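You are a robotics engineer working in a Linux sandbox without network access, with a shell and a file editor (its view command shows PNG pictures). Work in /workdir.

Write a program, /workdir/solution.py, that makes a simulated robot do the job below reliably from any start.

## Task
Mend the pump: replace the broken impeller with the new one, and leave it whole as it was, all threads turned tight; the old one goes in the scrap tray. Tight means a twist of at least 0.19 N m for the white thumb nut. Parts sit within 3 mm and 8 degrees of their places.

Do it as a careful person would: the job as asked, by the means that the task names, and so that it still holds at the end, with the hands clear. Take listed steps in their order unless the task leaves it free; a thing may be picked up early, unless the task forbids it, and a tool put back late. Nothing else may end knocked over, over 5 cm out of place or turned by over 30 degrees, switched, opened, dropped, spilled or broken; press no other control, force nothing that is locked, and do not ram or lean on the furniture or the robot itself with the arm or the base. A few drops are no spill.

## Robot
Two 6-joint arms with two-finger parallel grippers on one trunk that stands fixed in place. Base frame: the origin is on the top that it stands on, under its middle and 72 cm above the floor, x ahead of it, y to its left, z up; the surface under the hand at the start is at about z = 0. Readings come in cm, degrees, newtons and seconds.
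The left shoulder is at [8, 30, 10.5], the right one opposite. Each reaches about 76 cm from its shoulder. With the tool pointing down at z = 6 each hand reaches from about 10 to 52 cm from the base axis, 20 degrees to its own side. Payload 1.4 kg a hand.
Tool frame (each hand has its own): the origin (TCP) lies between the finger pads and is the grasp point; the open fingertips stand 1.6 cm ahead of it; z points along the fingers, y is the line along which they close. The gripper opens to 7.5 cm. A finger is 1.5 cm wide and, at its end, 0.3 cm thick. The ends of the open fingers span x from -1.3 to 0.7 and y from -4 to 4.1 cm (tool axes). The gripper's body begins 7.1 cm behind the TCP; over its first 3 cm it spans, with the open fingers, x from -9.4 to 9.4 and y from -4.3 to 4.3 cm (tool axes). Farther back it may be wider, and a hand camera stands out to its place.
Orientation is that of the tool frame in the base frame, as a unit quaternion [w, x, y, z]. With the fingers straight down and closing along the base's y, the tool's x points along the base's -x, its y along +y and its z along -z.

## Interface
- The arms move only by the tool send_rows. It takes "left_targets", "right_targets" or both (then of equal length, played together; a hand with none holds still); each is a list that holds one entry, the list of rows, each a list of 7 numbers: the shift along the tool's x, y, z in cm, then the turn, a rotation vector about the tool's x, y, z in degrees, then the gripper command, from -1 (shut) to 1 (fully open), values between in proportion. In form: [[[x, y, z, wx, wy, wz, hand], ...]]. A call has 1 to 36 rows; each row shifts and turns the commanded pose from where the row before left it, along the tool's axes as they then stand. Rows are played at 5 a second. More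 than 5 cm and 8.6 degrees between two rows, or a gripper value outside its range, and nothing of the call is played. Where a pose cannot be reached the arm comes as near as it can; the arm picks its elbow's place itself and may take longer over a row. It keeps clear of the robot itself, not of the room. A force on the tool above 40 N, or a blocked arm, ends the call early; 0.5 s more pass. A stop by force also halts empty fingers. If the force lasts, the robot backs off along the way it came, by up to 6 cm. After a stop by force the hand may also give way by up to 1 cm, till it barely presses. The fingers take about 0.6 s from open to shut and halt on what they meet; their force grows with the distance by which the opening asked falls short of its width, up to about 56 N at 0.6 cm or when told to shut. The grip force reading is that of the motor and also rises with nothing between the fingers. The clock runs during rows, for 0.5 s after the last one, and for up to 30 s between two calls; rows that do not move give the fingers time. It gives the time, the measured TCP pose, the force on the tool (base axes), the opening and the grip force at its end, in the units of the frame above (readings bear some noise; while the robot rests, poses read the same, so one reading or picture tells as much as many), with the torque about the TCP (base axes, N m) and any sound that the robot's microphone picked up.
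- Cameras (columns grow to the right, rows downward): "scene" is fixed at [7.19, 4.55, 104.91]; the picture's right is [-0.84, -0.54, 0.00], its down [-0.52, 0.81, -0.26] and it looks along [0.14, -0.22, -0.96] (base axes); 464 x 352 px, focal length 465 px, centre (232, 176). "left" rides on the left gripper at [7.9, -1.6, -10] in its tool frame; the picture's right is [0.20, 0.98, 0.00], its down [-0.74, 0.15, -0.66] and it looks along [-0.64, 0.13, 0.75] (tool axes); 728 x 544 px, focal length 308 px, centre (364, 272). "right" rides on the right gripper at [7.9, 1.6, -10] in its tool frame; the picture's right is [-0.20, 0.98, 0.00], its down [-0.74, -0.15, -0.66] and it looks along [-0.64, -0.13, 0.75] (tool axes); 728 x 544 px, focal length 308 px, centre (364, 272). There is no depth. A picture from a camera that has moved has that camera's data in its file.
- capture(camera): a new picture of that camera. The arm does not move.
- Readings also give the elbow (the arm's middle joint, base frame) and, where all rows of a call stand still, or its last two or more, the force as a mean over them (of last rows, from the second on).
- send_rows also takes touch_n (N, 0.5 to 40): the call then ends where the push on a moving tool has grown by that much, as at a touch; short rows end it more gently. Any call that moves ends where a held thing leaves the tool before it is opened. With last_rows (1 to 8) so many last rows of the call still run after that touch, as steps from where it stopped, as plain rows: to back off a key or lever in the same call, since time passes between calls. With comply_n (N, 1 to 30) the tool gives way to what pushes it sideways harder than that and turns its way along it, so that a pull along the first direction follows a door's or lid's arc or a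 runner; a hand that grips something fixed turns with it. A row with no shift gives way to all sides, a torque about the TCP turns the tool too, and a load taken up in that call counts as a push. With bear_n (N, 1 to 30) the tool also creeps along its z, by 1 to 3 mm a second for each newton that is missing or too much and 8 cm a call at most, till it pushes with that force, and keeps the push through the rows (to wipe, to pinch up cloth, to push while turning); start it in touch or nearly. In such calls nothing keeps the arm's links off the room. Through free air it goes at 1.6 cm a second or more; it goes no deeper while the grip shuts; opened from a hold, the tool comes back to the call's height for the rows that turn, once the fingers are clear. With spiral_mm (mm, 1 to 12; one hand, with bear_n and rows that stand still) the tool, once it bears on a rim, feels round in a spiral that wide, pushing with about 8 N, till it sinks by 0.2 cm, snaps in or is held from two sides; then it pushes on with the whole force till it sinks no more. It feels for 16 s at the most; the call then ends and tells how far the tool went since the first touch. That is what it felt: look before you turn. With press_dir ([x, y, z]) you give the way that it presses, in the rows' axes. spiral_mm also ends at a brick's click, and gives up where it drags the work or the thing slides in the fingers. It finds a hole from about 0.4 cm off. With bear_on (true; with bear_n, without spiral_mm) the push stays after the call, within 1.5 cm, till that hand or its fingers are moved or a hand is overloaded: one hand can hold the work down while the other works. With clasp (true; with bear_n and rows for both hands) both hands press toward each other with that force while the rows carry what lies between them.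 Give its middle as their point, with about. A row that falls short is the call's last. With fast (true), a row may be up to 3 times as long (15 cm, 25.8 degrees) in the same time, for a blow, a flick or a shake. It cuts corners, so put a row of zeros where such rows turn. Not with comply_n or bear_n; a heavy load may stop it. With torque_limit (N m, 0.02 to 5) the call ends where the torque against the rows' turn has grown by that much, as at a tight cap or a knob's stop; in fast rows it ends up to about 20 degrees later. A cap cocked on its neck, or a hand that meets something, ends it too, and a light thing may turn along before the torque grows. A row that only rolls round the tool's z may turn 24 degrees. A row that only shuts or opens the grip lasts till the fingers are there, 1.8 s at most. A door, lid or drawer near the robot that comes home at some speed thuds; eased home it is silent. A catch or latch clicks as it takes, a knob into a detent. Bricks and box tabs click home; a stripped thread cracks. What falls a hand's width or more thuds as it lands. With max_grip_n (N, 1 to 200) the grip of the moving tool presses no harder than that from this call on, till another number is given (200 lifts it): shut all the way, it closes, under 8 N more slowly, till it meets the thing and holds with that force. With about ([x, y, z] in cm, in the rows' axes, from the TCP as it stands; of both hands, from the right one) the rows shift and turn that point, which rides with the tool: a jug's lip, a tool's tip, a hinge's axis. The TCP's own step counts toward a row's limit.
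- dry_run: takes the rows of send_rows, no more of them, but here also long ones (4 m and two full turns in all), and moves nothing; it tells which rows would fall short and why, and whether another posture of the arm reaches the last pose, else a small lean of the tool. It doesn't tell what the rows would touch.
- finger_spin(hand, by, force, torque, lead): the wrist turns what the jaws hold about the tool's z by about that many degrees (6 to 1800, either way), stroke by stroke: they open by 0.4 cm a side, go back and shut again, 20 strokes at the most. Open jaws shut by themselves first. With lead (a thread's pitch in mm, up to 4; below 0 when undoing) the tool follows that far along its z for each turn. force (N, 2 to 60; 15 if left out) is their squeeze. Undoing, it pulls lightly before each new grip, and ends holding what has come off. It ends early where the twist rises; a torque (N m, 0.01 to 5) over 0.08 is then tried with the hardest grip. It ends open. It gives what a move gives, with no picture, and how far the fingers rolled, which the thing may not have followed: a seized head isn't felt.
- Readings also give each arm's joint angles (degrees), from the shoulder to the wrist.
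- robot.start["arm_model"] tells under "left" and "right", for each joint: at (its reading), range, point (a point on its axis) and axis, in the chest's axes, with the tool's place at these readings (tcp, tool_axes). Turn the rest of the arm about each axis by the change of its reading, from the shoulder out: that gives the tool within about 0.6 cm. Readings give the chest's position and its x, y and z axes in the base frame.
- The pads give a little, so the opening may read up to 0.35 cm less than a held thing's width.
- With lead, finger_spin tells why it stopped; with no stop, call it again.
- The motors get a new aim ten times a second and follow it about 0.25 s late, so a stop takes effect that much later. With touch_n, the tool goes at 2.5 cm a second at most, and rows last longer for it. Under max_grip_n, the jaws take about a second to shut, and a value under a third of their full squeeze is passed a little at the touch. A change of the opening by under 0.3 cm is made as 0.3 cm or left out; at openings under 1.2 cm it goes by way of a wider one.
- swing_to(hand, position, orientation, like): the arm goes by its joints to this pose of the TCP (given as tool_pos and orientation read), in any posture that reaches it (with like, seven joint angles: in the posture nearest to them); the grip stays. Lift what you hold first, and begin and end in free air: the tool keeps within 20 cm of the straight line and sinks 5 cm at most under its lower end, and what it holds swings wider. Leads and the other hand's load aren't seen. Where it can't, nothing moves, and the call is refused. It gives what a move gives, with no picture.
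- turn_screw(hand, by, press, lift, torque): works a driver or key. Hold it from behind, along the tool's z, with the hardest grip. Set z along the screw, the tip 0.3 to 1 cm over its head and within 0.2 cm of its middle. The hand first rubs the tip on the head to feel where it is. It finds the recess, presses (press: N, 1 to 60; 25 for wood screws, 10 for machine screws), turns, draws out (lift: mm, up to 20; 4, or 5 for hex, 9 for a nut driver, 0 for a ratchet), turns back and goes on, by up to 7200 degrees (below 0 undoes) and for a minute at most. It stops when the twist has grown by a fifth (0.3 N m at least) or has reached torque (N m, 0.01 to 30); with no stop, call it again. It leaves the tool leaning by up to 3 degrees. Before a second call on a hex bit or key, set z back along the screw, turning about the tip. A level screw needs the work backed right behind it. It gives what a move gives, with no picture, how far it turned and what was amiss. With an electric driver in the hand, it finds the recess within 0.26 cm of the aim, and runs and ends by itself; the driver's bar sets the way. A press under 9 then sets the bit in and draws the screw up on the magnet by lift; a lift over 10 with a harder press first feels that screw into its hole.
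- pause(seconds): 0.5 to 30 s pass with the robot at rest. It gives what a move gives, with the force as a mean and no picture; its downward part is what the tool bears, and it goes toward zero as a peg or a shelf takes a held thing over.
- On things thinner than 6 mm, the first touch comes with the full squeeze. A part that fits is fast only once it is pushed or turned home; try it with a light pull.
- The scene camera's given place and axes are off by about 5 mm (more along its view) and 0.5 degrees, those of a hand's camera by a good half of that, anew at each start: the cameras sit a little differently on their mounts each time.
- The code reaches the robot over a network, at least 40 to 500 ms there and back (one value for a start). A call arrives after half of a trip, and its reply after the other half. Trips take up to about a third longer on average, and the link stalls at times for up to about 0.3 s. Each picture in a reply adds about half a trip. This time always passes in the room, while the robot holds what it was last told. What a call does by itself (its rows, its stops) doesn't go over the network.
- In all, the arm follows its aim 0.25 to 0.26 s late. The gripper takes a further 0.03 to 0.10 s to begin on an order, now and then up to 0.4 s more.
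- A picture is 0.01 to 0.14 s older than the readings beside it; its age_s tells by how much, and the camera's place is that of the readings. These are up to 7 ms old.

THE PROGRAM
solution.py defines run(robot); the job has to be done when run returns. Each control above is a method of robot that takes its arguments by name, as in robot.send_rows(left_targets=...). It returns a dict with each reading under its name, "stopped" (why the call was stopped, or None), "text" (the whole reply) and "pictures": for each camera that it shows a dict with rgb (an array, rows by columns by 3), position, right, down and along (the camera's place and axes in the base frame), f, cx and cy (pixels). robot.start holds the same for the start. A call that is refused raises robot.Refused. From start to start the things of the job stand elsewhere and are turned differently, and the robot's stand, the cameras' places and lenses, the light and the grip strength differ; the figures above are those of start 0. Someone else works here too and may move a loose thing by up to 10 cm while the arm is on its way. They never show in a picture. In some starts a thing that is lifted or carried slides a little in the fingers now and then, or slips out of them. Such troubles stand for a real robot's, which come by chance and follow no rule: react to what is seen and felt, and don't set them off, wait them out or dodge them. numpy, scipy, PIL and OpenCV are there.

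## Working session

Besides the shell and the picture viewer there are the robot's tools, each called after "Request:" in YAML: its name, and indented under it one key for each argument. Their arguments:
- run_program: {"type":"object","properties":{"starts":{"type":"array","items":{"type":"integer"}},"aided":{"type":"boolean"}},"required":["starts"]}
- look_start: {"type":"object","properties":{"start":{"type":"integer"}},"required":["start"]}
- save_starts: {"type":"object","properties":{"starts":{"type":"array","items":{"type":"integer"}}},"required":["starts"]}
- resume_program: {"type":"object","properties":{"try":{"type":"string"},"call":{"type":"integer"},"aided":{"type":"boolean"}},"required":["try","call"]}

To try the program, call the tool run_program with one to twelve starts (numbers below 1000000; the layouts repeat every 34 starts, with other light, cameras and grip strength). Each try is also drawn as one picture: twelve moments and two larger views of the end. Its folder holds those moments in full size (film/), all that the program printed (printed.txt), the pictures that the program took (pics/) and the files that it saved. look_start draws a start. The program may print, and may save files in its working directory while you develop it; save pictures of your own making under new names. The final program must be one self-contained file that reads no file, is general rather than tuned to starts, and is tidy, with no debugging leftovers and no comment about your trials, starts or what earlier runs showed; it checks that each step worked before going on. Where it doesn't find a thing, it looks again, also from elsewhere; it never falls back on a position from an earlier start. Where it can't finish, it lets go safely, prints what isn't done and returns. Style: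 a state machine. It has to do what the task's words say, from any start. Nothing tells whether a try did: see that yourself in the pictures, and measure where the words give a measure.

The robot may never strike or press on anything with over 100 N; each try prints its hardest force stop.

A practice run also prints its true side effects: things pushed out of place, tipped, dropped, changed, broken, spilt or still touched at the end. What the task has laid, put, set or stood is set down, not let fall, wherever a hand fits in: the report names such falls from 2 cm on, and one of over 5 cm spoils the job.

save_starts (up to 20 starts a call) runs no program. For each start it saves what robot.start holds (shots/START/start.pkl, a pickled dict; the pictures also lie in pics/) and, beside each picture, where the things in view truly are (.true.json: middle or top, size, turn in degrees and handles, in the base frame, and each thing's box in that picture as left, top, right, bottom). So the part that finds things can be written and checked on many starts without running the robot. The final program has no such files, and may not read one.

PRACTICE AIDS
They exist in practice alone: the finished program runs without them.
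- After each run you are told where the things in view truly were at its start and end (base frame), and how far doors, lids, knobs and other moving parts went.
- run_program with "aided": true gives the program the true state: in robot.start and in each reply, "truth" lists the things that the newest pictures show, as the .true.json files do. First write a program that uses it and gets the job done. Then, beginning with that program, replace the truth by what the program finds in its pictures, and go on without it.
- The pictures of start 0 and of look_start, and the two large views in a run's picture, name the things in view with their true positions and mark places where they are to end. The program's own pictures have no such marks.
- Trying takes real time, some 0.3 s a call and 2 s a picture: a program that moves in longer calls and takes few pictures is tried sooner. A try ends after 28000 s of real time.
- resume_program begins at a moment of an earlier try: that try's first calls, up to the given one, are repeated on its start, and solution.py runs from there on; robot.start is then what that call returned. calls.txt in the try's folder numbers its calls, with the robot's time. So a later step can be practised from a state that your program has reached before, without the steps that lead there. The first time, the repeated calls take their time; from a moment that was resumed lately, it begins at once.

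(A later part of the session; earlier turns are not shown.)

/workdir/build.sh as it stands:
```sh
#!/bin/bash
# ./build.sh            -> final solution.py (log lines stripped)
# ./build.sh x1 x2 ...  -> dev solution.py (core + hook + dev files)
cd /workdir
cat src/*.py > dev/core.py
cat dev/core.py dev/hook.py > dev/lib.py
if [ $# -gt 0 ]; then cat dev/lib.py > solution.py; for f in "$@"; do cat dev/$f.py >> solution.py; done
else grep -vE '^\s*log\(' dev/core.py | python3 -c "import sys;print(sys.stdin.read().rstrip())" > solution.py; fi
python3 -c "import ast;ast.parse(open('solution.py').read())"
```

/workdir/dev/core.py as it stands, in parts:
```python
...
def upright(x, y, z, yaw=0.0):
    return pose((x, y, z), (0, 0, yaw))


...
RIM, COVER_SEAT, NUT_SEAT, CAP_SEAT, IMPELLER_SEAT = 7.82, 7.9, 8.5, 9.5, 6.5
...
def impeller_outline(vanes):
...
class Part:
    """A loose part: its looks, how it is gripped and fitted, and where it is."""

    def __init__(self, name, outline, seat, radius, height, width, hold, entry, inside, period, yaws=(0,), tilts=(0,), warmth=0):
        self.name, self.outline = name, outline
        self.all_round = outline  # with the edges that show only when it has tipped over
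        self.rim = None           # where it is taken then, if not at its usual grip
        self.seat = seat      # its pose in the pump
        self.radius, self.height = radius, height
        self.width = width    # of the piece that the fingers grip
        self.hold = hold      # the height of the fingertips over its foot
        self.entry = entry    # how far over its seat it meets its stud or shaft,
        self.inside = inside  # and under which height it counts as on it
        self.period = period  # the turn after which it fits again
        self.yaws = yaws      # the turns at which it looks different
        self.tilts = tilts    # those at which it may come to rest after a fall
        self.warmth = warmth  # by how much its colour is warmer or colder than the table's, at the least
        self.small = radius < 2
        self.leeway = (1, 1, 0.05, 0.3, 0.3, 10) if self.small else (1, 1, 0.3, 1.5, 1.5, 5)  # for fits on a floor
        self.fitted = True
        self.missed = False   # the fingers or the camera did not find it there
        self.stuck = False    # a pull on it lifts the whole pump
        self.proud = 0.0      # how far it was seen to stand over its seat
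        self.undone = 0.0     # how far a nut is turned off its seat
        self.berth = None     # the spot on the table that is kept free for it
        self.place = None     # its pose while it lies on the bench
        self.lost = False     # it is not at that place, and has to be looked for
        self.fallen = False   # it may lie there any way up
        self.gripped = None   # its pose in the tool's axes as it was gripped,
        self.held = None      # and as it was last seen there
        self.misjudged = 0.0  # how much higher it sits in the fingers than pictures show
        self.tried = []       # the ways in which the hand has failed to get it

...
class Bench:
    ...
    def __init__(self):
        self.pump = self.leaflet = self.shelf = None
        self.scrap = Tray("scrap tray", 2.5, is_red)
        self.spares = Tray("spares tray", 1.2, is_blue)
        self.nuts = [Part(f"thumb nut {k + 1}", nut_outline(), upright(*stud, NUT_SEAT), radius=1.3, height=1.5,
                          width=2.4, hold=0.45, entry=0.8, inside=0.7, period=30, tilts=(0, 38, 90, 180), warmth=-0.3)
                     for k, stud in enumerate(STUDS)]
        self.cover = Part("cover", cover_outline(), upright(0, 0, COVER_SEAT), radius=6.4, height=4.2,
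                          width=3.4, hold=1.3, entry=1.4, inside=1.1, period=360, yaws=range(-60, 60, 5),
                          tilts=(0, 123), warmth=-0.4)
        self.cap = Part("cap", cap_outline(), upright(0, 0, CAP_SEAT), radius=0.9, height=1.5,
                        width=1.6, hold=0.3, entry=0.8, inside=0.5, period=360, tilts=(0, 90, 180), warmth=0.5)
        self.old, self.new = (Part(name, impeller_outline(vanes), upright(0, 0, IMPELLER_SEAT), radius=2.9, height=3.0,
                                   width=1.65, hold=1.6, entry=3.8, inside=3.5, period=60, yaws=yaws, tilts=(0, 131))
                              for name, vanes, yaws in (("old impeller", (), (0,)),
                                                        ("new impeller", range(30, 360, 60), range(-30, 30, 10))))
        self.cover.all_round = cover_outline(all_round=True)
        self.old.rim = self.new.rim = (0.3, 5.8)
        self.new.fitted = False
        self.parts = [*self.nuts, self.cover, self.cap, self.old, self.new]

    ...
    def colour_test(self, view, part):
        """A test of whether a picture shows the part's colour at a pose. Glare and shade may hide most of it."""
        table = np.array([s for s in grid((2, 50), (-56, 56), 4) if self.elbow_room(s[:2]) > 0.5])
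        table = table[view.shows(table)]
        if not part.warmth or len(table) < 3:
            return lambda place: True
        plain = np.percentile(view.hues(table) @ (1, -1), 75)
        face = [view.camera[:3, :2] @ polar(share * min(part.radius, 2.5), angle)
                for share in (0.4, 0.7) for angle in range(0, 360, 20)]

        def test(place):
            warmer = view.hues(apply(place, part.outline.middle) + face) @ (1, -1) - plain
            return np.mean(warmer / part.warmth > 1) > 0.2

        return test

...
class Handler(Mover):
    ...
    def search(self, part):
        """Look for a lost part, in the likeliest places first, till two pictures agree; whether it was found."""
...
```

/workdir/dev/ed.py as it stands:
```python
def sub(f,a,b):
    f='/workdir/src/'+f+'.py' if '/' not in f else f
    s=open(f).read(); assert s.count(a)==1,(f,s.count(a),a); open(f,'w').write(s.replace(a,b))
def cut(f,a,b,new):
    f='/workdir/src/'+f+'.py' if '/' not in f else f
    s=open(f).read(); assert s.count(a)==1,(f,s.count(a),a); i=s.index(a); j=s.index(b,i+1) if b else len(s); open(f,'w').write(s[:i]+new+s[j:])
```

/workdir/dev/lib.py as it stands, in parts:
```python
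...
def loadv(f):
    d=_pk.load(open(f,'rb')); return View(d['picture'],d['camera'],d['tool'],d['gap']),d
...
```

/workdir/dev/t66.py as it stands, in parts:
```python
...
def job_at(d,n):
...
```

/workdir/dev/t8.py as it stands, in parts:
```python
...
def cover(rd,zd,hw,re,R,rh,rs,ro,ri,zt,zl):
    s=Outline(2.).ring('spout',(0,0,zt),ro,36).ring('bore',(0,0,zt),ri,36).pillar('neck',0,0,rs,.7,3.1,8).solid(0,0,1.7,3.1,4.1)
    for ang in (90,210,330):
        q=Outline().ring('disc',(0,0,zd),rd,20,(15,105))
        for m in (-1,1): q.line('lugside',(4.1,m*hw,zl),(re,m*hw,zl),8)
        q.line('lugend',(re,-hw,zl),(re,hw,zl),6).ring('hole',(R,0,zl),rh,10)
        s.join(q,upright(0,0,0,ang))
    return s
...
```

View /tmp/m.png

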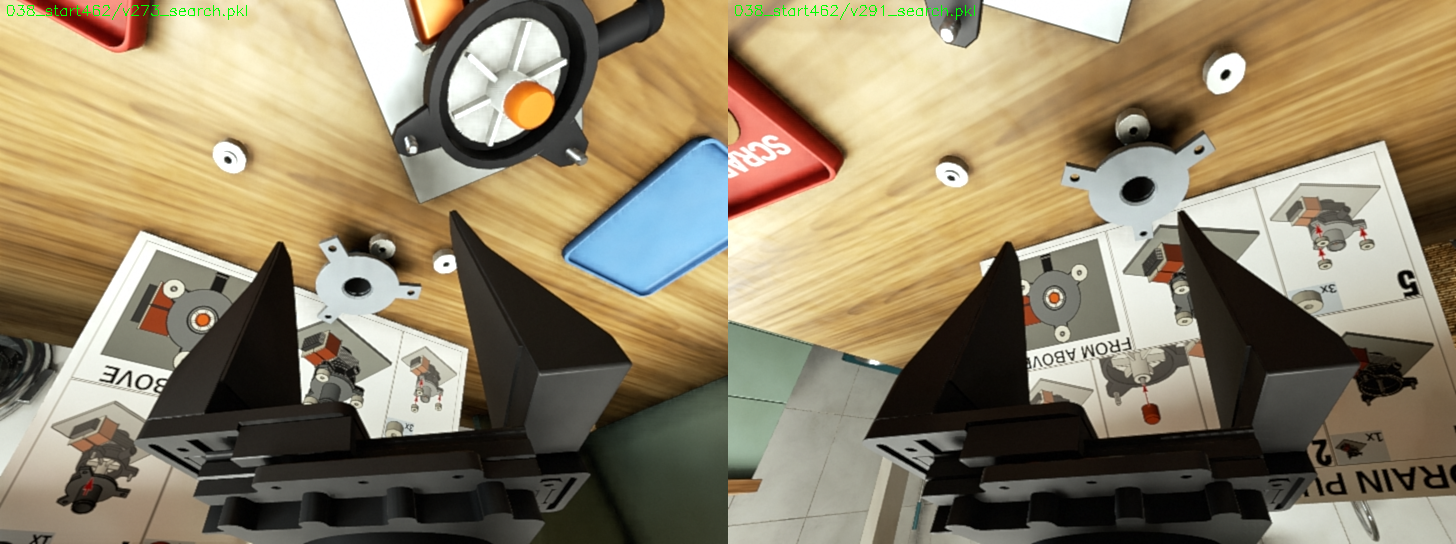

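```bash
cd /workdir && grep -n "retrieve\|shut\|65 N\|cap" runs/038_start459/log.txt | sed -n 1,40p | cut -c1-260; cat dev/ed.py
```

```text
38:plan (35.1, 18.8) [('cap', 'out', 6), ('new impeller', 'in', 9)]
39:  #18 see first 0.82 n=341 (35.45 19.06 0.02 | 0.9 -0.7 -115.9) | body[35.1,18.8,5.2]y-113t0 cover[36.1,18.4,10.0]y-113t0 cap[35.1,18.8,10.3]y-113t0
40:  #20 see first 0.86 n=348 (35.27 18.67 0.01 | -0.5 -0.1 -115.8) | body[35.1,18.8,5.2]y-113t0 cover[36.1,18.4,10.0]y-113t0 cap[35.1,18.8,10.3]y-113t0
41:  #22 see first 0.85 n=356 (35.03 18.96 -0.01 | 0.5 0.1 -114.9) | body[35.1,18.8,5.2]y-113t0 cover[36.1,18.4,10.0]y-113t0 cap[35.1,18.8,10.3]y-113t0
50:  #25 see pump 0.84 n=251 (35.24 18.94 0.07 | -0.3 -0.3 -114.6) | body[35.1,18.8,5.2]y-113t0 cover[36.1,18.4,10.0]y-113t0 cap[35.1,18.8,10.3]y-113t0 bro[35.1,18.8,8.0]y-113t0
52:  #30 see pump 0.82 n=265 (35.09 18.89 -0.06 | -0.4 0.3 -114.3) | body[35.1,18.8,5.2]y-113t0 cover[36.1,18.4,10.0]y-113t0 cap[35.1,18.8,10.3]y-113t0
57:  #36 see pump 0.71 n=265 (35.11 18.87 -0.07 | -0.4 0.3 -114.4) | body[35.0,18.8,5.2]y-113t0 cover[36.1,18.4,10.0]y-113t0 cap[35.0,18.8,10.3]y-113t0
62:  #42 see pump 0.72 n=274 (35.06 18.86 -0.07 | -0.5 0.2 -114.4) | body[35.0,18.8,5.2]y-113t0 cover[36.1,18.4,10.0]y-113t0 cap[35.0,18.8,10.3]y-113t0
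73:  #58 see pump 0.88 n=283 (35.03 18.97 -0.01 | 0.1 0.1 -114.4) | body[35.0,18.8,5.2]y-113t0 cover[36.1,18.4,10.0]y-113t0 cap[35.0,18.8,10.3]y-113t0
75:  #63 see pump 0.84 n=318 (34.96 18.84 0.01 | -0.1 0.2 -114.4) | body[35.0,18.9,5.2]y-113t0 cover[36.1,18.4,10.0]y-113t0 cap[35.0,18.9,10.3]y-113t0
80:  #69 see pump 0.74 n=322 (34.92 18.83 -0.01 | 0.1 0.2 -114.2) | body[35.0,18.9,5.2]y-113t0 cover[36.1,18.4,10.0]y-113t0 cap[35.0,18.9,10.3]y-113t0
85:  #75 see pump 0.75 n=325 (34.96 18.84 -0.01 | 0.1 0.1 -114.3) | body[35.0,18.9,5.2]y-113t0 cover[36.0,18.4,10.0]y-113t0 cap[35.0,18.9,10.3]y-113t0
96:  #91 see pump 0.86 n=250 (35.17 18.70 0.12 | -0.2 -0.1 -114.6) | body[35.1,18.9,5.2]y-113t0 cover[36.1,18.4,10.0]y-113t0 cap[35.1,18.9,10.3]y-113t0
98:  #96 see pump 0.81 n=216 (35.10 18.68 0.00 | -0.6 0.3 -114.5) | body[35.0,18.9,5.2]y-113t0 cover[36.1,18.4,10.0]y-113t0 cap[35.0,18.9,10.3]y-113t0
103:  #102 see pump 0.70 n=213 (35.06 18.63 0.01 | -0.8 0.4 -114.4) | body[35.0,18.9,5.2]y-113t0 cover[36.0,18.4,10.0]y-113t0 cap[35.0,18.9,10.3]y-113t0
108:  #108 see pump 0.69 n=215 (35.11 18.78 -0.02 | -0.4 0.2 -114.6) | body[35.0,18.9,5.2]y-113t0 cover[36.0,18.4,10.0]y-113t0 cap[35.0,18.9,10.3]y-113t0
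120:  #124 see pump 0.83 n=231 (35.14 19.03 -0.01 | 0.1 -0.0 -114.4) | body[35.0,18.9,5.2]y-113t0 cover[36.0,18.4,10.0]y-113t0 cap[35.0,18.9,10.3]y-113t0
121:  #126 see pump 0.84 n=203 (35.11 19.00 0.01 | -0.1 0.2 -114.5) | body[35.0,18.9,5.2]y-113t0 cover[36.0,18.4,10.0]y-113t0 cap[35.0,18.9,10.3]y-113t0
122:  #129 t=412.5 shut (35.15 19.04 9.29 | -0.1 -0.1 -20.8) lag=[ 0.15 -0.11  0.08] F=[ 2.8 -0.6  0.7] Tz=0.01 gap=3.4   | body[35.0,18.9,5.2]y-113t0 cover[36.1,18.5,10.0]y-113t0 cap[35.0,18.9,10.3]y-113t0
123:  #130 t=414.1 drawn (35.23 19.02 9.84 | -0.4 -0.2 -20.8) lag=[-0.07  0.02  0.15] F=[ 0.2  0.8 -2.2] Tz=0.01 gap=3.4   | body[35.0,18.9,5.2]y-113t0 cover[36.1,18.5,10.5]y-113t0 cap[35.0,18.9,10.3]y-113t0
124:  #132 see load 0.83 n=155 (35.29 19.00 12.95 | -0.2 -0.4 -114.7) | body[35.0,18.9,5.2]y-113t0 cover[36.2,18.5,15.1]y-113t1 cap[35.0,18.9,10.3]y-113t0 bro[35.0,18.9,8.0]y-113t0
130:== take_off_cap #138 t=430.0
131:  #141 see pump 0.95 n=212 (35.06 19.14 0.04 | -0.0 0.3 -114.5) | body[35.0,18.9,5.2]y-113t0 cap[35.0,18.9,10.3]y-113t0 bro[35.0,18.9,8.0]y-113t0
132:  #143 see pump 0.89 n=201 (35.08 19.09 0.07 | -0.1 0.1 -114.6) | body[35.0,18.9,5.2]y-113t0 cap[35.0,18.9,10.3]y-113t0 bro[35.0,18.9,8.0]y-113t0
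133:  #145 t=443.0 shut (35.10 19.10 10.11 | 0.1 0.3 -20.7) lag=[0.04 0.05 0.08] F=[ 3.  -1.7  2.4] Tz=0.03 gap=1.6   | body[35.0,18.9,5.2]y-113t0 cap[35.0,18.9,10.3]y-113t0 bro[35.0,18.9,8.0]y-113t0
134:  #146 t=444.7 drawn (35.18 19.11 10.58 | 0.1 0.5 -20.7) lag=[-0.07 -0.01  0.23] F=[-1.4 -0.2 -1.7] Tz=0.01 gap=1.6  {'heard': 'pop'} | body[35.0,18.9,5.2]y-113t0 cap[35.1,18.9,10.8]y-113t0 bro[35.0,18.9,8.0]y-113t0
135:  #148 see load 0.78 n=36 (35.32 18.95 12.67 | -0.1 -0.5 -114.7) | body[35.0,18.9,5.2]y-113t0 cap[35.3,18.8,13.4]y-113t1 bro[35.0,18.9,8.0]y-113t0
137:DROP ('cap', 'out', 6) (36.11 14.06 13.33 | -0.1 -0.2 -21.9)
138:  #149 t=450.1 dropped (36.11 14.06 13.33 | -0.1 -0.2 -21.9) lag=[-0.21  0.02  0.19] F=[-2.6  1.4 -1.3] Tz=-0.01 gap=0.0   | cap[36.5,17.0,7.6]y24t90
139:take_off_cap: the cap slipped out of the fingers
143:  #153 see search 0.84 n=55 (36.84 16.40 8.07 | -90.0 -89.9 142.7) | cap[36.5,17.0,7.6]y24t90
147:  #157 see search 0.64 n=55 (36.49 16.95 8.15 | -90.0 -90.0 80.9) | body[35.0,18.9,5.2]y-113t0 cap[36.5,17.0,7.6]y24t90 bro[35.0,18.9,8.0]y-113t0
148:  #157 retrieve (293, 42, 4.0, -55, -28, 141, array([40.5, 39.5]))
150:  #160 pic cap
151:  #162 t=511.5 shut (36.30 16.49 8.47 | -27.0 -10.5 -67.9) lag=[ 0.  0. -0.] F=[ 1.  -0.7  2.4] Tz=0.04 gap=0.0 stopped in row 1 (left hand): the force on the tool passed its limit a {'stops so far': '1, the hardest at 65 N'} | body[35.0,18.9,5.2]y-113t0 c
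152:put_in_order: the fingers did not get the cap
156:  #168 see search 0.74 n=54 (36.26 16.01 8.11 | -90.0 -89.9 83.5) | cap[36.0,16.4,7.6]y9t84
162:  #174 see search 0.58 n=55 (36.13 15.93 7.92 | -90.0 -90.0 83.9) | cap[36.0,16.4,7.6]y9t84
163:  #174 retrieve (459, -38, 4.0, -55, 42, 141, array([40.5, 39.5]))
164:  #177 see cap 0.56 n=54 (36.18 15.74 7.99 | -90.0 -89.9 83.3) | cap[36.0,16.4,7.6]y9t84
def sub(f,a,b):
    f='/workdir/src/'+f+'.py' if '/' not in f else f
    s=open(f).read(); assert s.count(a)==1,(f,s.count(a),a); open(f,'w').write(s.replace(a,b))
def cut(f,a,b,new):
    f='/workdir/src/'+f+'.py' if '/' not in f else f
    s=open(f).read(); assert s.count(a)==1,(f,s.count(a),a); i=s.index(a); j=s.index(b,i+1) if b else len(s); open(f,'w').write(s[:i]+new+s[j:])
```

```bash
cd /workdir && grep -n "slipped" runs/038_start469/log.txt; awk '/cap slipped/{f=1} f' runs/038_start469/log.txt | grep -v "made out\|  firm\| load \|stroke\| pull " | head -50 | cut -c1-220
```

```text
78:take_off_nut: the thumb nut 2 slipped out of the fingers
132:take_off_cap: the cap slipped out of the fingers
take_off_cap: the cap slipped out of the fingers
== back_off #169 t=533.2
== put_in_order #170 t=534.4
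  #173 see search 0.73 n=60 (28.29 -5.68 8.98 | -0.0 0.0 -14.0) | cap[27.8,-5.9,8.4]y-41t177
  #175 see search 0.78 n=54 (28.34 -5.73 9.12 | -0.0 -0.0 -14.0) | cap[27.8,-5.9,8.4]y-41t177
  #175 retrieve (17, 42, 0, 65, -38, 101, array([ 36. , -32.5]))
  #178 see cap 0.65 n=55 (28.69 -4.75 7.81 | 90.0 89.8 -49.4) | cap[27.8,-5.9,8.4]y-41t177
  #178 retrieve (71, 37, 5.0, 65, -38, 184, array([ 36. , -32.5]))
  #181 see cap 0.58 n=69 (30.40 -3.04 8.05 | -89.9 -90.0 -176.2) | 
  #181 retrieve (349, 42, 2.0, 65, -38, 79, array([ 36. , -32.5]))
  #184 pic cap
  #186 t=599.5 shut (29.47 -3.12 8.35 | -6.7 -27.0 -10.6) lag=[ 0.09  0.29 -0.08] F=[-0.5 -1.6 -0.7] Tz=0.03 gap=0.0   | 
put_in_order: the fingers did not get the cap
== back_off #187 t=602.7
== put_in_order #189 t=605.9
  #192 see search 0.59 n=69 (29.53 -7.68 7.96 | -89.9 -90.0 -173.7) | cap[28.4,-7.5,7.7]y59t98
  #194 see search 0.61 n=72 (30.24 -24.97 1.25 | 90.0 -90.0 173.2) | 
  #196 pic search
  #198 see search 0.61 n=54 (29.06 -7.73 7.91 | -90.0 -90.0 -168.5) | cap[28.4,-7.5,7.7]y59t98
  #198 retrieve (372, 37, 9.0, 65, -38, 304, array([ 36. , -32.5]))
  #201 pic cap
  #204 t=664.4 shut (28.12 -7.29 7.75 | 5.1 -21.0 11.7) lag=[ 0.37  0.02 -0.21] F=[-5.3 -1.1 13.1] Tz=-0.01 gap=1.6   | body[26.0,-7.8,5.2]y-43t0 cap[28.3,-7.2,7.6]y73t90 bro[26.0,-7.8,8.0]y-47t1
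  #207 t=674.9 touch (35.29 -33.01 3.89 | -50.1 29.6 65.7) lag=[ 0.  0. -0.] F=[-3.9 -0.7  2.8] Tz=0.09 gap=1.56 stopped in row 4 (right hand): the force on the tool changed by as muc  | bro[35.3,-33.2,5.5]y-16t74
  #208 t=676.1 touch (35.25 -33.03 3.94 | -50.0 29.7 65.6) lag=[ 0.  0. -0.] F=[ 0.2 -1.2  0.8] Tz=0.03 gap=1.56 stopped in row 2 (right hand): the force on the tool changed by as muc  | bro[35.2,-33.3,5.5]y-16t75
  #209 t=677.7 touch (35.26 -33.12 3.95 | -50.0 29.8 65.5) lag=[-0. -0. -0.] F=[0.2 1.5 0.8] Tz=0.06 gap=1.56 stopped in row 4 (right hand): the force on the tool changed by as muc  | bro[35.2,-33.3,5.5]y-16t75
  #213 pic cap
put_in_order: the cap is not where it was
== back_off #213 t=685.8
== put_in_order #215 t=690.6
  #218 see search 0.87 n=55 (43.30 -28.06 0.80 | 90.0 -90.0 -162.7) | cap[43.0,-28.2,0.8]y-42t90
  #220 see search 0.87 n=54 (43.34 -27.83 0.88 | 90.0 -90.0 -162.7) | cap[43.0,-28.2,0.8]y-42t90
== take_off_cap #220 t=703.5
== scrap_old_impeller #220 t=703.5
  #223 see pump 0.93 n=214 (26.33 -7.67 0.15 | -0.3 -0.1 -43.9) | body[26.0,-7.8,5.2]y-43t0
  #225 see pump 0.90 n=196 (26.23 -7.67 0.06 | -0.3 -0.0 -43.9) | body[26.0,-7.8,5.2]y-43t0
  #227 t=717.8 shut (26.30 -7.70 8.28 | -0.4 -0.1 47.5) lag=[-0.15  0.07  0.36] F=[2.4 2.6 1.6] Tz=0.05 gap=0.64   | body[26.0,-7.8,5.2]y-43t0
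scrap_old_impeller: the fingers did not get the old impeller
== back_off #227 t=717.8
== put_in_order #229 t=722.4
  #232 see pump 0.93 n=212 (26.24 -7.63 0.12 | -0.2 -0.0 -43.8) | body[26.0,-7.8,5.2]y-43t0
  #233 see pump 0.93 n=212 (26.24 -7.65 0.11 | -0.1 -0.0 -43.8) | body[26.0,-7.8,5.2]y-43t0
  #233 see seated 0.38 n=110 (26.23 -7.61 6.62 | 0.2 0.2 -43.8) | body[26.0,-7.8,5.2]y-43t0
  #233 proud [-0.01  0.    0.   -0.03  0.26 -0.  ]
  #236 see search 0.67 n=113 (17.22 4.42 0.16 | 0.0 0.2 -43.8) | new[16.8,4.3,1.5]y-110t0
  #238 see search 0.72 n=115 (17.29 4.69 0.22 | 0.9 -0.9 -43.9) | new[16.8,4.3,1.5]y-110t0
== scrap_old_impeller #238 t=742.6
  #241 see old impeller 0.64 n=109 (17.19 4.66 0.33 | 0.7 -0.2 -43.8) | new[16.8,4.3,1.5]y-110t0
  #243 see old impeller 0.70 n=105 (17.09 4.75 0.26 | 0.3 -0.2 -43.8) | new[16.8,4.3,1.5]y-110t0
  #246 t=759.7 shut (17.00 4.73 1.61 | -0.5 -0.2 71.8) lag=[-0.4   0.14  0.6 ] F=[-0.2  1.7  0.2] Tz=-0.06 gap=1.68   | new[17.0,4.3,1.5]y-110t0
  #249 scrap tray (0.87, 0.71, array([[  0.09,  -1.  ,   0.  ,  23.  ],
```

```bash
cd /workdir && for d in runs/02[269]_start* runs/03[47]_start*; do grep -H "slipped out" $d/log.txt 2>/dev/null | cut -c6-; done; ls -d runs/02[269]_start* runs/03[47]_start* | wc -l
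```

```text
022_start349/log.txt:take_off_nut: the thumb nut 1 slipped out of the fingers
022_start372/log.txt:fit_cover: the cover slipped out of the fingers
022_start372/log.txt:screw_on_nut: the thumb nut 2 slipped out of the fingers
026_start342/log.txt:take_off_nut: the thumb nut 2 slipped out of the fingers
029_start428/log.txt:take_off_nut: the thumb nut 3 slipped out of the fingers
029_start432/log.txt:fetch_spare: the new impeller slipped out of the fingers
034_start1022/log.txt:screw_on_nut: the thumb nut 3 slipped out of the fingers
034_start1052/log.txt:screw_on_nut: the thumb nut 3 slipped out of the fingers
037_start1026/log.txt:take_off_nut: the thumb nut 2 slipped out of the fingers
037_start1031/log.txt:screw_on_nut: the thumb nut 2 slipped out of the fingers
037_start1046/log.txt:fit_cap: the cap slipped out of the fingers
60
```

```bash
cd /workdir && python3 - <<'E'
import sys; sys.path.insert(0,'dev')
from ed import *
sub('e_bench',"def __init__(self, name, outline, seat, radius, height, width, hold, entry, inside, period, yaws=(0,), tilts=(0,), warmth=0):",
"def __init__(self, name, outline, seat, radius, height, width, hold, entry, inside, period, tilts, warmth,\n                 yaws=(0,)):")
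sub('e_bench',"# by how much its colour is warmer or colder than the table's, at the least","# by how much its colour is warmer than the table's: at the least, at the most")
sub('e_bench',"tilts=(0, 38, 90, 180), warmth=-0.3)","tilts=(0, 38, 90, 180),\n                          warmth=(-9, -0.3))")
sub('e_bench',"warmth=-0.4)","warmth=(-9, -0.4))")
sub('e_bench',"warmth=0.5)","warmth=(0.5, 9))")
cut('e_bench',"        self.old, self.new = (Part(name","        self.cover.all_round",'''        impeller = dict(seat=upright(0, 0, IMPELLER_SEAT), radius=2.9, height=3.0,
                        width=1.65, hold=1.6, entry=3.8, inside=3.5, period=60, tilts=(0, 131))
        self.old = Part("old impeller", impeller_outline(()), warmth=(-0.16, 9), **impeller)
        self.new = Part("new impeller", impeller_outline(range(30, 360, 60)), warmth=(-9, -0.3),
                        yaws=range(-30, 30, 10), **impeller)
''')
sub('e_bench',"if not part.warmth or len(table) < 3:","if len(table) < 3:")
sub('e_bench',"return np.mean(warmer / part.warmth > 1) > 0.2","return np.mean((part.warmth[0] < warmer) & (warmer < part.warmth[1])) > 0.2")
E
./build.sh xa; cat > dev/t92.py <<'E'
from t66 import *
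for kind in ('old','new'):
  bad=[];n0=0;cross=0
  for f in sorted(glob.glob(f'runs/03[2-8]_start*/v*_{kind}_impeller.pkl')):
    v,d=loadv(f)
    if d['P'] is None: continue
    n=int(re.search(r'/v(\d+)_',f)[1]); dd=f.rsplit('/',1)[0]
    job=job_at(dd,n); B=job.bench; n0+=1
    if not B.colour_test(v,getattr(B,kind))(d['P']): bad.append(f[5:])
    cross+=B.colour_test(v,B.new if kind=='old' else B.old)(d['P'])
  print(kind,n0,'rejected',bad,'passes as the other',cross)
E
timeout 550 python3 dev/t92.py
```

```text
old 110 rejected ['038_start459/v254_old_impeller.pkl', '038_start459/v257_old_impeller.pkl', '038_start459/v289_old_impeller.pkl', '038_start469/v241_old_impeller.pkl', '038_start469/v243_old_impeller.pkl', '038_start469/v253_old_impeller.pkl'] passes as the other 13
new 253 rejected ['038_start469/v317_new_impeller.pkl'] passes as the other 3
```

```bash
cd /workdir && cp -r src old/src_pre039 && cat src/a_geometry.py src/d_arm.py
```

```text
from contextlib import contextmanager, suppress
from functools import cached_property
from itertools import islice, product, takewhile
from typing import NamedTuple

import cv2
import numpy as np
from scipy.spatial.distance import cdist
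from scipy.spatial.transform import Rotation


# ---------------------------------------------------------------- geometry
# Lengths are in cm, angles in degrees, poses are 4 x 4 matrices.

def pose(position=(0, 0, 0), turn=(0, 0, 0)):
    """The pose with this position and this rotation vector."""
    T = np.eye(4)
    T[:3, :3] = Rotation.from_rotvec(np.radians(turn)).as_matrix()
    T[:3, 3] = position
    return T


def upright(x, y, z, yaw=0.0):
    return pose((x, y, z), (0, 0, yaw))


def inv(T):
    out = np.eye(4)
    out[:3, :3] = T[:3, :3].T
    out[:3, 3] = -T[:3, :3].T @ T[:3, 3]
    return out


def apply(T, points):
    return np.asarray(points, float) @ T[:3, :3].T + T[:3, 3]


def turn_of(T):
    return np.degrees(Rotation.from_matrix(T[:3, :3]).as_rotvec())


def yaw_of(T):
    return float(np.degrees(np.arctan2(T[1, 0] - T[0, 1], T[0, 0] + T[1, 1])))


def tilt_of(T):
    return float(np.degrees(np.arccos(np.clip(T[2, 2], -1, 1))))


def wrap(angle, period=360.0):
    return (angle + period / 2) % period - period / 2


def bearing(vector):
    return float(np.degrees(np.arctan2(vector[1], vector[0])))


def polar(radius, angle):
    return radius * np.array([np.cos(np.radians(angle)), np.sin(np.radians(angle))])


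def shifted(T, shift):
    """T moved along the base's axes."""
    return pose(shift) @ T


def displaced(T, step, about):
    """T shifted by step[:3] and turned by step[3:], in the base's axes, about one of its own points."""
    point = apply(T, about)
    return pose(point + step[:3], step[3:]) @ pose(-point) @ T


def displacement(A, B, about):
    """The step by which A is displaced to B."""
    return np.concatenate([apply(B, about) - apply(A, about), turn_of(B @ inv(A))])


def offset(A, B):
    """Shift and turn that take A to B, in A's axes."""
    D = inv(A) @ B
    return np.concatenate([D[:3, 3], turn_of(D)])


def norm(vector):
    return float(np.linalg.norm(vector))


FLIP = pose(turn=(0, 180, 0))


def pointing_down(x, y, z, yaw):
    """A tool pose with the fingers down; the hand's camera looks out along the bearing yaw."""
    return upright(x, y, z, yaw) @ FLIP


def leaning(lean):
    """The tool leaning out by this angle, with its pads round the z axis and its tips at z = 0."""
    c, s = polar(1, lean)
    return pose((-0.1 * c - 1.1 * s, 0, 1.6 * c + max(0.6 * s, -0.45 * s)), (0, -lean, 0)) @ FLIP


def gripping(x, y, z, yaw, lean=15):
    """A tool pose with the pads round the upright line (x, y) and the tips at height z.

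    The usual lean keeps the fingers' slanted backs clear of the pump and eases the wrist.
    """
    return upright(x, y, z, yaw) @ leaning(lean)


LEANING = gripping(0, 0, 0, 0)


def downward(tool):
    """A step down, across the fingers."""
    step = tool[:3, 2] * tool[2, 2] - (0, 0, 1)
    return 0.75 * step / norm(step)


# ---------------------------------------------------------------- an arm

class Trouble(Exception):
    """A step did not work."""


class Moved(Trouble):
    """The pump or a tray is not where it was."""


class Lost(Trouble):
    """A loose part is not where it was."""


class Arm:
    """One arm. Its methods take true poses; pictures of level things correct its readings."""

    JOINTS = (0, 1, 3, 4, 5, 6)
    STIFFNESS = 26.0  # N for each cm that the command lies beyond the tool

    def __init__(self, robot, side):
        self.robot, self.side = robot, side
        self.mirror = 1 if side == "right" else -1
        model = robot.start["arm_model"][side]
        chest = np.array(robot.start["chest position"], float)
        self.home = np.array(model["at"], float)[list(self.JOINTS)]
        self.limits = np.array(model["range"], float)[list(self.JOINTS)]
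        self.axes = np.array(model["axis"], float)[list(self.JOINTS)]
        self.pivots = np.array(model["point"], float)[list(self.JOINTS)] + chest
        turn = Rotation.from_matrix(np.array(model["tool_axes"], float).T).as_rotvec()
        self.home_tool = pose(chest + model["tcp"], np.degrees(turn))
        self.base = self.pivots[0, :2]
        self.errors = np.zeros(12)  # each joint's offset, and its sag under the hand's weight
        self.sightings = []
        ahead = pointing_down(*(self.base + (34, 0)), 11.4, 0)
        self.datum = self.influence(self.solve(ahead), ahead[:3, 3]) * np.c_[[1, 1, 0, 0, 0, 0]]
        self.heard = ""
        self.note(robot.start)
        self.command = self.read.copy()
        self.hand = 1.0
        self.given_mount = inv(self.read) @ camera_pose(robot.start["pictures"][side])
        self.mount = self.given_mount  # the camera's pose on the hand,
        self.checked = False           # and whether that has been measured

    # ---- readings and kinematics

    def note(self, reply):
        self.reply = reply
        w, x, y, z = reply[self.side + "_orientation"]
        self.read = pose(reply[self.side + "_tool_pos"], np.degrees(Rotation.from_quat([x, y, z, w]).as_rotvec()))
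        self.joints = np.array(reply[self.side + "_joint angles"], float)[list(self.JOINTS)]
        self.gap = reply[self.side + "_finger_gap"]
        self.force = np.array(reply[self.side + "_force"], float)
        self.torque = np.array(reply[self.side + "_wrist_torque"], float)
        self.heard += str(reply.get("heard", ""))
        return reply

    def chain(self, joints):
        """The tool's pose, and the joints' axes and pivots, at these joint angles."""
        T, axes, pivots = np.eye(4), [], []
        for axis, pivot, angle in zip(self.axes, self.pivots, joints - self.home):
            axes.append(T[:3, :3] @ axis)
            pivots.append(apply(T, pivot))
            T = T @ pose(pivot, axis * angle) @ pose(-pivot)
        return T @ self.home_tool, np.array(axes), np.array(pivots)

    def influence(self, joints, point):
        """How a point on the tool shifts and turns for each unit of self.errors."""
        tool, axes, pivots = self.chain(joints)
        motion = np.vstack([np.radians(np.cross(axes, point - pivots)).T, axes.T])
        load = (np.cross(apply(tool, (-3, 0, -11)) - pivots, (0, 0, -1)) * axes).sum(1) / 30
        return np.hstack([motion, motion * load])

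    def sensitivity(self, joints, point):
        """The same as against the readings, whose x and y are right with the hand straight ahead."""
        return self.influence(joints, point) - self.datum

    def correction(self, joints):
        """What takes a read pose to the true one at these joint angles."""
        tcp = self.chain(joints)[0][:3, 3]
        error = self.sensitivity(joints, tcp) @ self.errors
        return pose(tcp + error[:3], error[3:]) @ pose(-tcp)

    @property
    def tool(self):
        return self.correction(self.joints) @ self.read

    def solve(self, target, joints=None):
        """The joint angles, elbow up or near the given ones, whose reading is the target; None if out of reach."""
        if joints is None:
            wrist = apply(target, (-4.3, 0, -13))[:2] - self.base
            swing, reach = bearing(wrist) * self.axes[0, 2], norm(wrist)
            roll = wrap(bearing(wrist) - bearing(-target[:2, 0]))
            joints = np.array([swing, 2.0 * (reach - 27), 90 - 1.5 * (reach - 30), 75, 90, roll])
        for _ in range(25):
            tool, axes, pivots = self.chain(joints)
            error = np.concatenate([target[:3, 3] - tool[:3, 3], turn_of(target @ inv(tool))])
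            if norm(error) < 0.01:
                return wrap(joints)
            motion = np.vstack([np.radians(np.cross(axes, tool[:3, 3] - pivots)).T, axes.T])
            step = np.linalg.solve(motion.T @ motion + 1e-4 * np.eye(6), motion.T @ error)
            joints = joints + step * min(1.0, 20 / np.abs(step).max())
        return None

    def as_read(self, target):
        """The reading at which the tool truly is at the target, and its joint angles (None if out of reach)."""
        goal, joints = inv(self.correction(self.joints)) @ target, self.solve(target)
        for _ in range(3):
            if joints is not None:
                goal = inv(self.correction(joints)) @ target
                joints = self.solve(goal, joints)
        return goal, joints

    def attains(self, target, margin):
        """The joint angles at a true pose; None unless they keep this far from their stops."""
        joints = self.as_read(target)[1]
        if joints is None or np.minimum(joints - self.limits[:, 0], self.limits[:, 1] - joints).min() < margin:
            return None
        return joints

    def body(self, joints):
        """Spheres (x, y, z, radius) that take in the arm and its hand, all but the fingers."""
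        tool, _, pivots = self.chain(joints)
        pieces = ((np.linspace(pivots[1], pivots[2], 5), 4.0), (np.linspace(pivots[2], pivots[3], 9), np.linspace(6, 4.5, 9)),
                  (pivots[4:], 6.0), (apply(tool, HAND), 1.5))
        return np.vstack([np.insert(points, 3, radius, axis=1) for points, radius in pieces])

    def learn(self, view, outline, place, floor, anchored=False):
        """Fit the joints' errors to all sightings of things that stand level on a floor of known height.

        Anchored sightings are all of one thing in one place. Corrects the view, and gives the place anew.
        """
        middle = pose(outline.middle)
        noise = np.array([0.12, 0.12, 0.06 + 0.2 / outline.size, 2.2 / outline.size, 2.2 / outline.size, 0.5])
        weights = np.array([anchored, anchored, 1, 1, 1, anchored]) / noise
        self.sightings.append((view.joints, inv(view.correction) @ place @ middle, floor + middle[2, 3], weights))
        rows = [np.diag(1 / np.array([1.5] * 6 + [0.2, 1.0, 1.5, 1.5, 0.7, 0.3] + [3.0, 3.0, 6.0]))]
        values = [np.zeros(15)]
        for joints, seen, height, weights in self.sightings:
            first = self.sightings[0][1] if weights[0] else seen
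            level = upright(*first[:2, 3], height, yaw_of(first))
            slope = np.hstack([self.sensitivity(joints, seen[:3, 3]), -np.eye(6)[:, [0, 1, 5]]])
            rows.append(slope * weights[:, None])
            values.append(np.concatenate([(level - seen)[:3, 3], turn_of(level @ inv(seen))]) * weights)
        self.errors = np.linalg.lstsq(np.vstack(rows), np.concatenate(values), rcond=None)[0][:12]
        change = self.correction(view.joints) @ inv(view.correction)
        view.camera, view.tool, view.correction = change @ view.camera, change @ view.tool, change @ view.correction
        return change @ place

    # ---- pictures

    def look(self):
        picture = self.robot.capture(camera=self.side)["pictures"][self.side]
        view = View(picture, self.tool @ self.mount, self.tool, self.gap)
        view.joints, view.correction = self.joints, self.correction(self.joints)
        return view

    def prospect(self, tool):
        """What a picture would take in from this tool pose."""
        return View(self.robot.start["pictures"][self.side], tool @ self.mount, tool, 7.5)

    def find_fingers(self):
        """Measure how the camera sits on the hand, from the open fingers' outline."""
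        picture = self.robot.capture(camera=self.side)["pictures"][self.side]
        given = self.given_mount
        view = View(picture, given)
        steps = [(*(given[:3, 2] * d), 0, 0, 0) for d in np.arange(-0.9, 1, 0.3)]
        shape = finger_outline(self.mirror)
        fit = view.find(shape, np.eye(4), (0.5, 0.5, 0.5, 0.01, 0.01, 0.01), 19, steps)
        log("fingers", (round(fit.score, 2), fit.place[:3, 3]))
        if fit.score > 0.7:
            self.mount, self.checked = shifted(given, -fit.place[:3, 3]), True

    # ---- motion

    def rows(self, steps, shift, turn):
        """Rows from the present command on. A step is a pose, an opening (float) or a wait (int)."""
        rows, here, hand = [], self.command, self.hand
        for step in steps:
            if isinstance(step, int):
                rows += [[0.0] * 6 + [hand]] * step
            elif isinstance(step, float):
                hand = round(float(np.clip(step / 3.75 - 1, -1, 1)), 2)
                rows.append([0.0] * 6 + [hand])
            else:
                start, whole = here, offset(here, self.as_read(step)[0])
                count = int(np.ceil(max(norm(whole[:3]) / shift, norm(whole[3:]) / turn, 1e-6)))
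                for k in range(1, count + 1):
                    row = np.round(offset(here, start @ pose(whole[:3] * k / count, whole[3:] * k / count)), 2)
                    rows.append([*map(float, row), hand])
                    here = here @ pose(row[:3], row[3:])
        return rows

    def go(self, *steps, shift=3.0, turn=8.0, **options):
        """Play the steps, with straight lines between poses; gives why it stopped, or None."""
        rows = self.rows(steps, shift, turn)
        if turn > 8.5:
            options["fast"] = True
        for first in range(0, len(rows), 36):
            part = rows[first:first + 36]
            reply = self.note(self.robot.send_rows(**{self.side + "_targets": [part]}, **options))
            for row in part:
                self.command = self.command @ pose(row[:3], row[3:6])
            self.hand = part[-1][6]
            stop = reply["stopped"] or next((key for key in reply if "out of reach" in key), None)
            if stop:
                self.command = self.read.copy()
                return stop
        return None

    def push(self, force, seconds, **options):
        """Bear straight down. That leaves the command just under the tool."""
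        here, under = (self.as_read(shifted(self.tool, (0, 0, z)))[0] for z in (0, -1))
        down = [round(float(value), 3) for value in offset(here, under)[:3]]
        if not self.go(int(5 * seconds), bear_n=force, press_dir=down, **options):
            self.command = shifted(self.command, (0, 0, (self.read - self.command)[2, 3] - force / self.STIFFNESS))

    def catch_up(self):
        """Creep up till the faintest force stops the hand; after a stop, the command starts from the reading again."""
        if not self.go(shifted(self.aim, (0, 0, 0.6)), shift=0.1, touch_n=0.5):
            log("NO STOP", self)
            self.command = self.read.copy()

    @property
    def astray(self):
        """Whether the tool rests farther from its command than it does in free air."""
        lag = offset(self.read, self.command)
        return norm(lag[:3]) > 0.7 or norm(lag[3:]) > 2.8

    @property
    def aim(self):
        """The true pose that the present command stands for."""
        joints = self.solve(self.command, self.joints)
        return self.correction(self.joints if joints is None else joints) @ self.command

    def settle(self, target, within=0.06, lean=0.7, tries=6):
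        """Correct the command until the tool rests at the target."""
        for _ in range(tries):
            error = offset(self.tool, target)
            away = target[:3, 3] - self.tool[:3, 3]
            if norm(away[:2]) < within and abs(away[2]) < 2 * within and norm(error[3:]) < lean:
                break
            aim = self.aim @ pose(0.7 * error[:3], 0.5 * error[3:])
            if norm((aim - self.tool)[:3, 3]) > 2.2 or self.go(aim, 3):
                raise Trouble(f"the {self.side} hand is held up")
```

```bash
cd /workdir && ./build.sh && awk 'length>120{print FILENAME": "FNR": "length}' solution.py | wc -l; for f in src/*.py; do awk -v f=$f 'length>120 && $0 !~ /^ *log\(/ {print f":"FNR": "$0}' $f; done; cat > dev/unused.py <<'E'
import ast,re,collections
s=open('solution.py').read(); t=ast.parse(s)
words=collections.Counter(re.findall(r'[A-Za-z_]\w*',re.sub(r'#.*|"""[\s\S]*?"""','',s)))
for n in ast.walk(t):
    if isinstance(n,(ast.FunctionDef,ast.ClassDef)) and words[n.name]<2 and not n.name.startswith('__'): print('unused def',n.name)
    if isinstance(n,(ast.Import,ast.ImportFrom)):
        for a in n.names:
            if words[a.asname or a.name]<2: print('unused import',a.name)
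    if isinstance(n,ast.FunctionDef):
        loads={x.id for x in ast.walk(n) if isinstance(x,ast.Name) and isinstance(x.ctx,ast.Load)}
        for a in n.args.args:
            if a.arg not in loads and a.arg!='self': print('unused arg',n.name,a.arg)
        for x in ast.walk(n):
            if isinstance(x,ast.Name) and isinstance(x.ctx,ast.Store) and x.id not in loads and x.id!='_': print('unused local',n.name,x.id)
st={x.attr for x in ast.walk(t) if isinstance(x,ast.Attribute) and isinstance(x.ctx,ast.Store)}
ld={x.attr for x in ast.walk(t) if isinstance(x,ast.Attribute) and isinstance(x.ctx,ast.Load)}
print('attrs never read',st-ld)
for n in t.body:
    if isinstance(n,ast.Assign):
        for x in ast.walk(n.targets[0]):
            if isinstance(x,ast.Name) and words[x.id]<2: print('unused const',x.id)
E
python3 dev/unused.py
```

```text
11
src/b_vision.py:299:         hops = np.vstack([np.diag(hop)[2:], hop * [(0, 0, a, b, c, 0) for a in (-1, 0, 1) for b in (-1, 1) for c in (-1, 1)],
src/b_vision.py:327:         """Likely fits near any of the spots, in any of the attitudes, no more than alike in one place; the best first."""
src/d_arm.py:124:         pieces = ((np.linspace(pivots[1], pivots[2], 5), 4.0), (np.linspace(pivots[2], pivots[3], 9), np.linspace(6, 4.5, 9)),
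src/e_bench.py:123:     FIXTURES = [(0, 0, 2.2, 0, 100), (0, 0, 5, 0, 8), (6, -30, 7.5, 0, 14), (6, 30, 7.5, 0, 14)]  # the mast, the arms' feet
src/e_bench.py:238:             studs = [(*stud, 1.3 if nut.fitted else 0.5, 0, 10 if nut.fitted else 9.4) for stud, nut in zip(STUDS, self.nuts)]
src/e_bench.py:240:         gaps = clear_of(pump, apply(inv(self.pump), points)), clear_of(self.FIXTURES, points), self.off_leaflet(points) - 0.5
src/f2_handler.py:79:         spots = np.array([(*spot[:2], bench.floor(spot)) for spot in spots] + [apply(bench.pump @ part.seat, (0, 0, 0.3))])
src/f2_handler.py:114:         """The yaw to grip a part at from above, such that the hand can also bring it to its seat; None if there is none."""
src/f2_handler.py:177:             if all(self.is_free(step, closely=True) for step in (tool, near, over)) and not self.snags(width, over, near):
src/f3_fitter.py:336:         ready = [3.9, gripping(*centre[:2], *clear), *self.arc(centre, clear[0], start, 22, clear), gripping(*centre, start), 2]
src/g_job.py:230:                 part.fitted, part.undone, part.proud, part.place, part.fallen = True, Fitter.THREAD, max(rise, 0), None, False
attrs never read {'reply'}
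```

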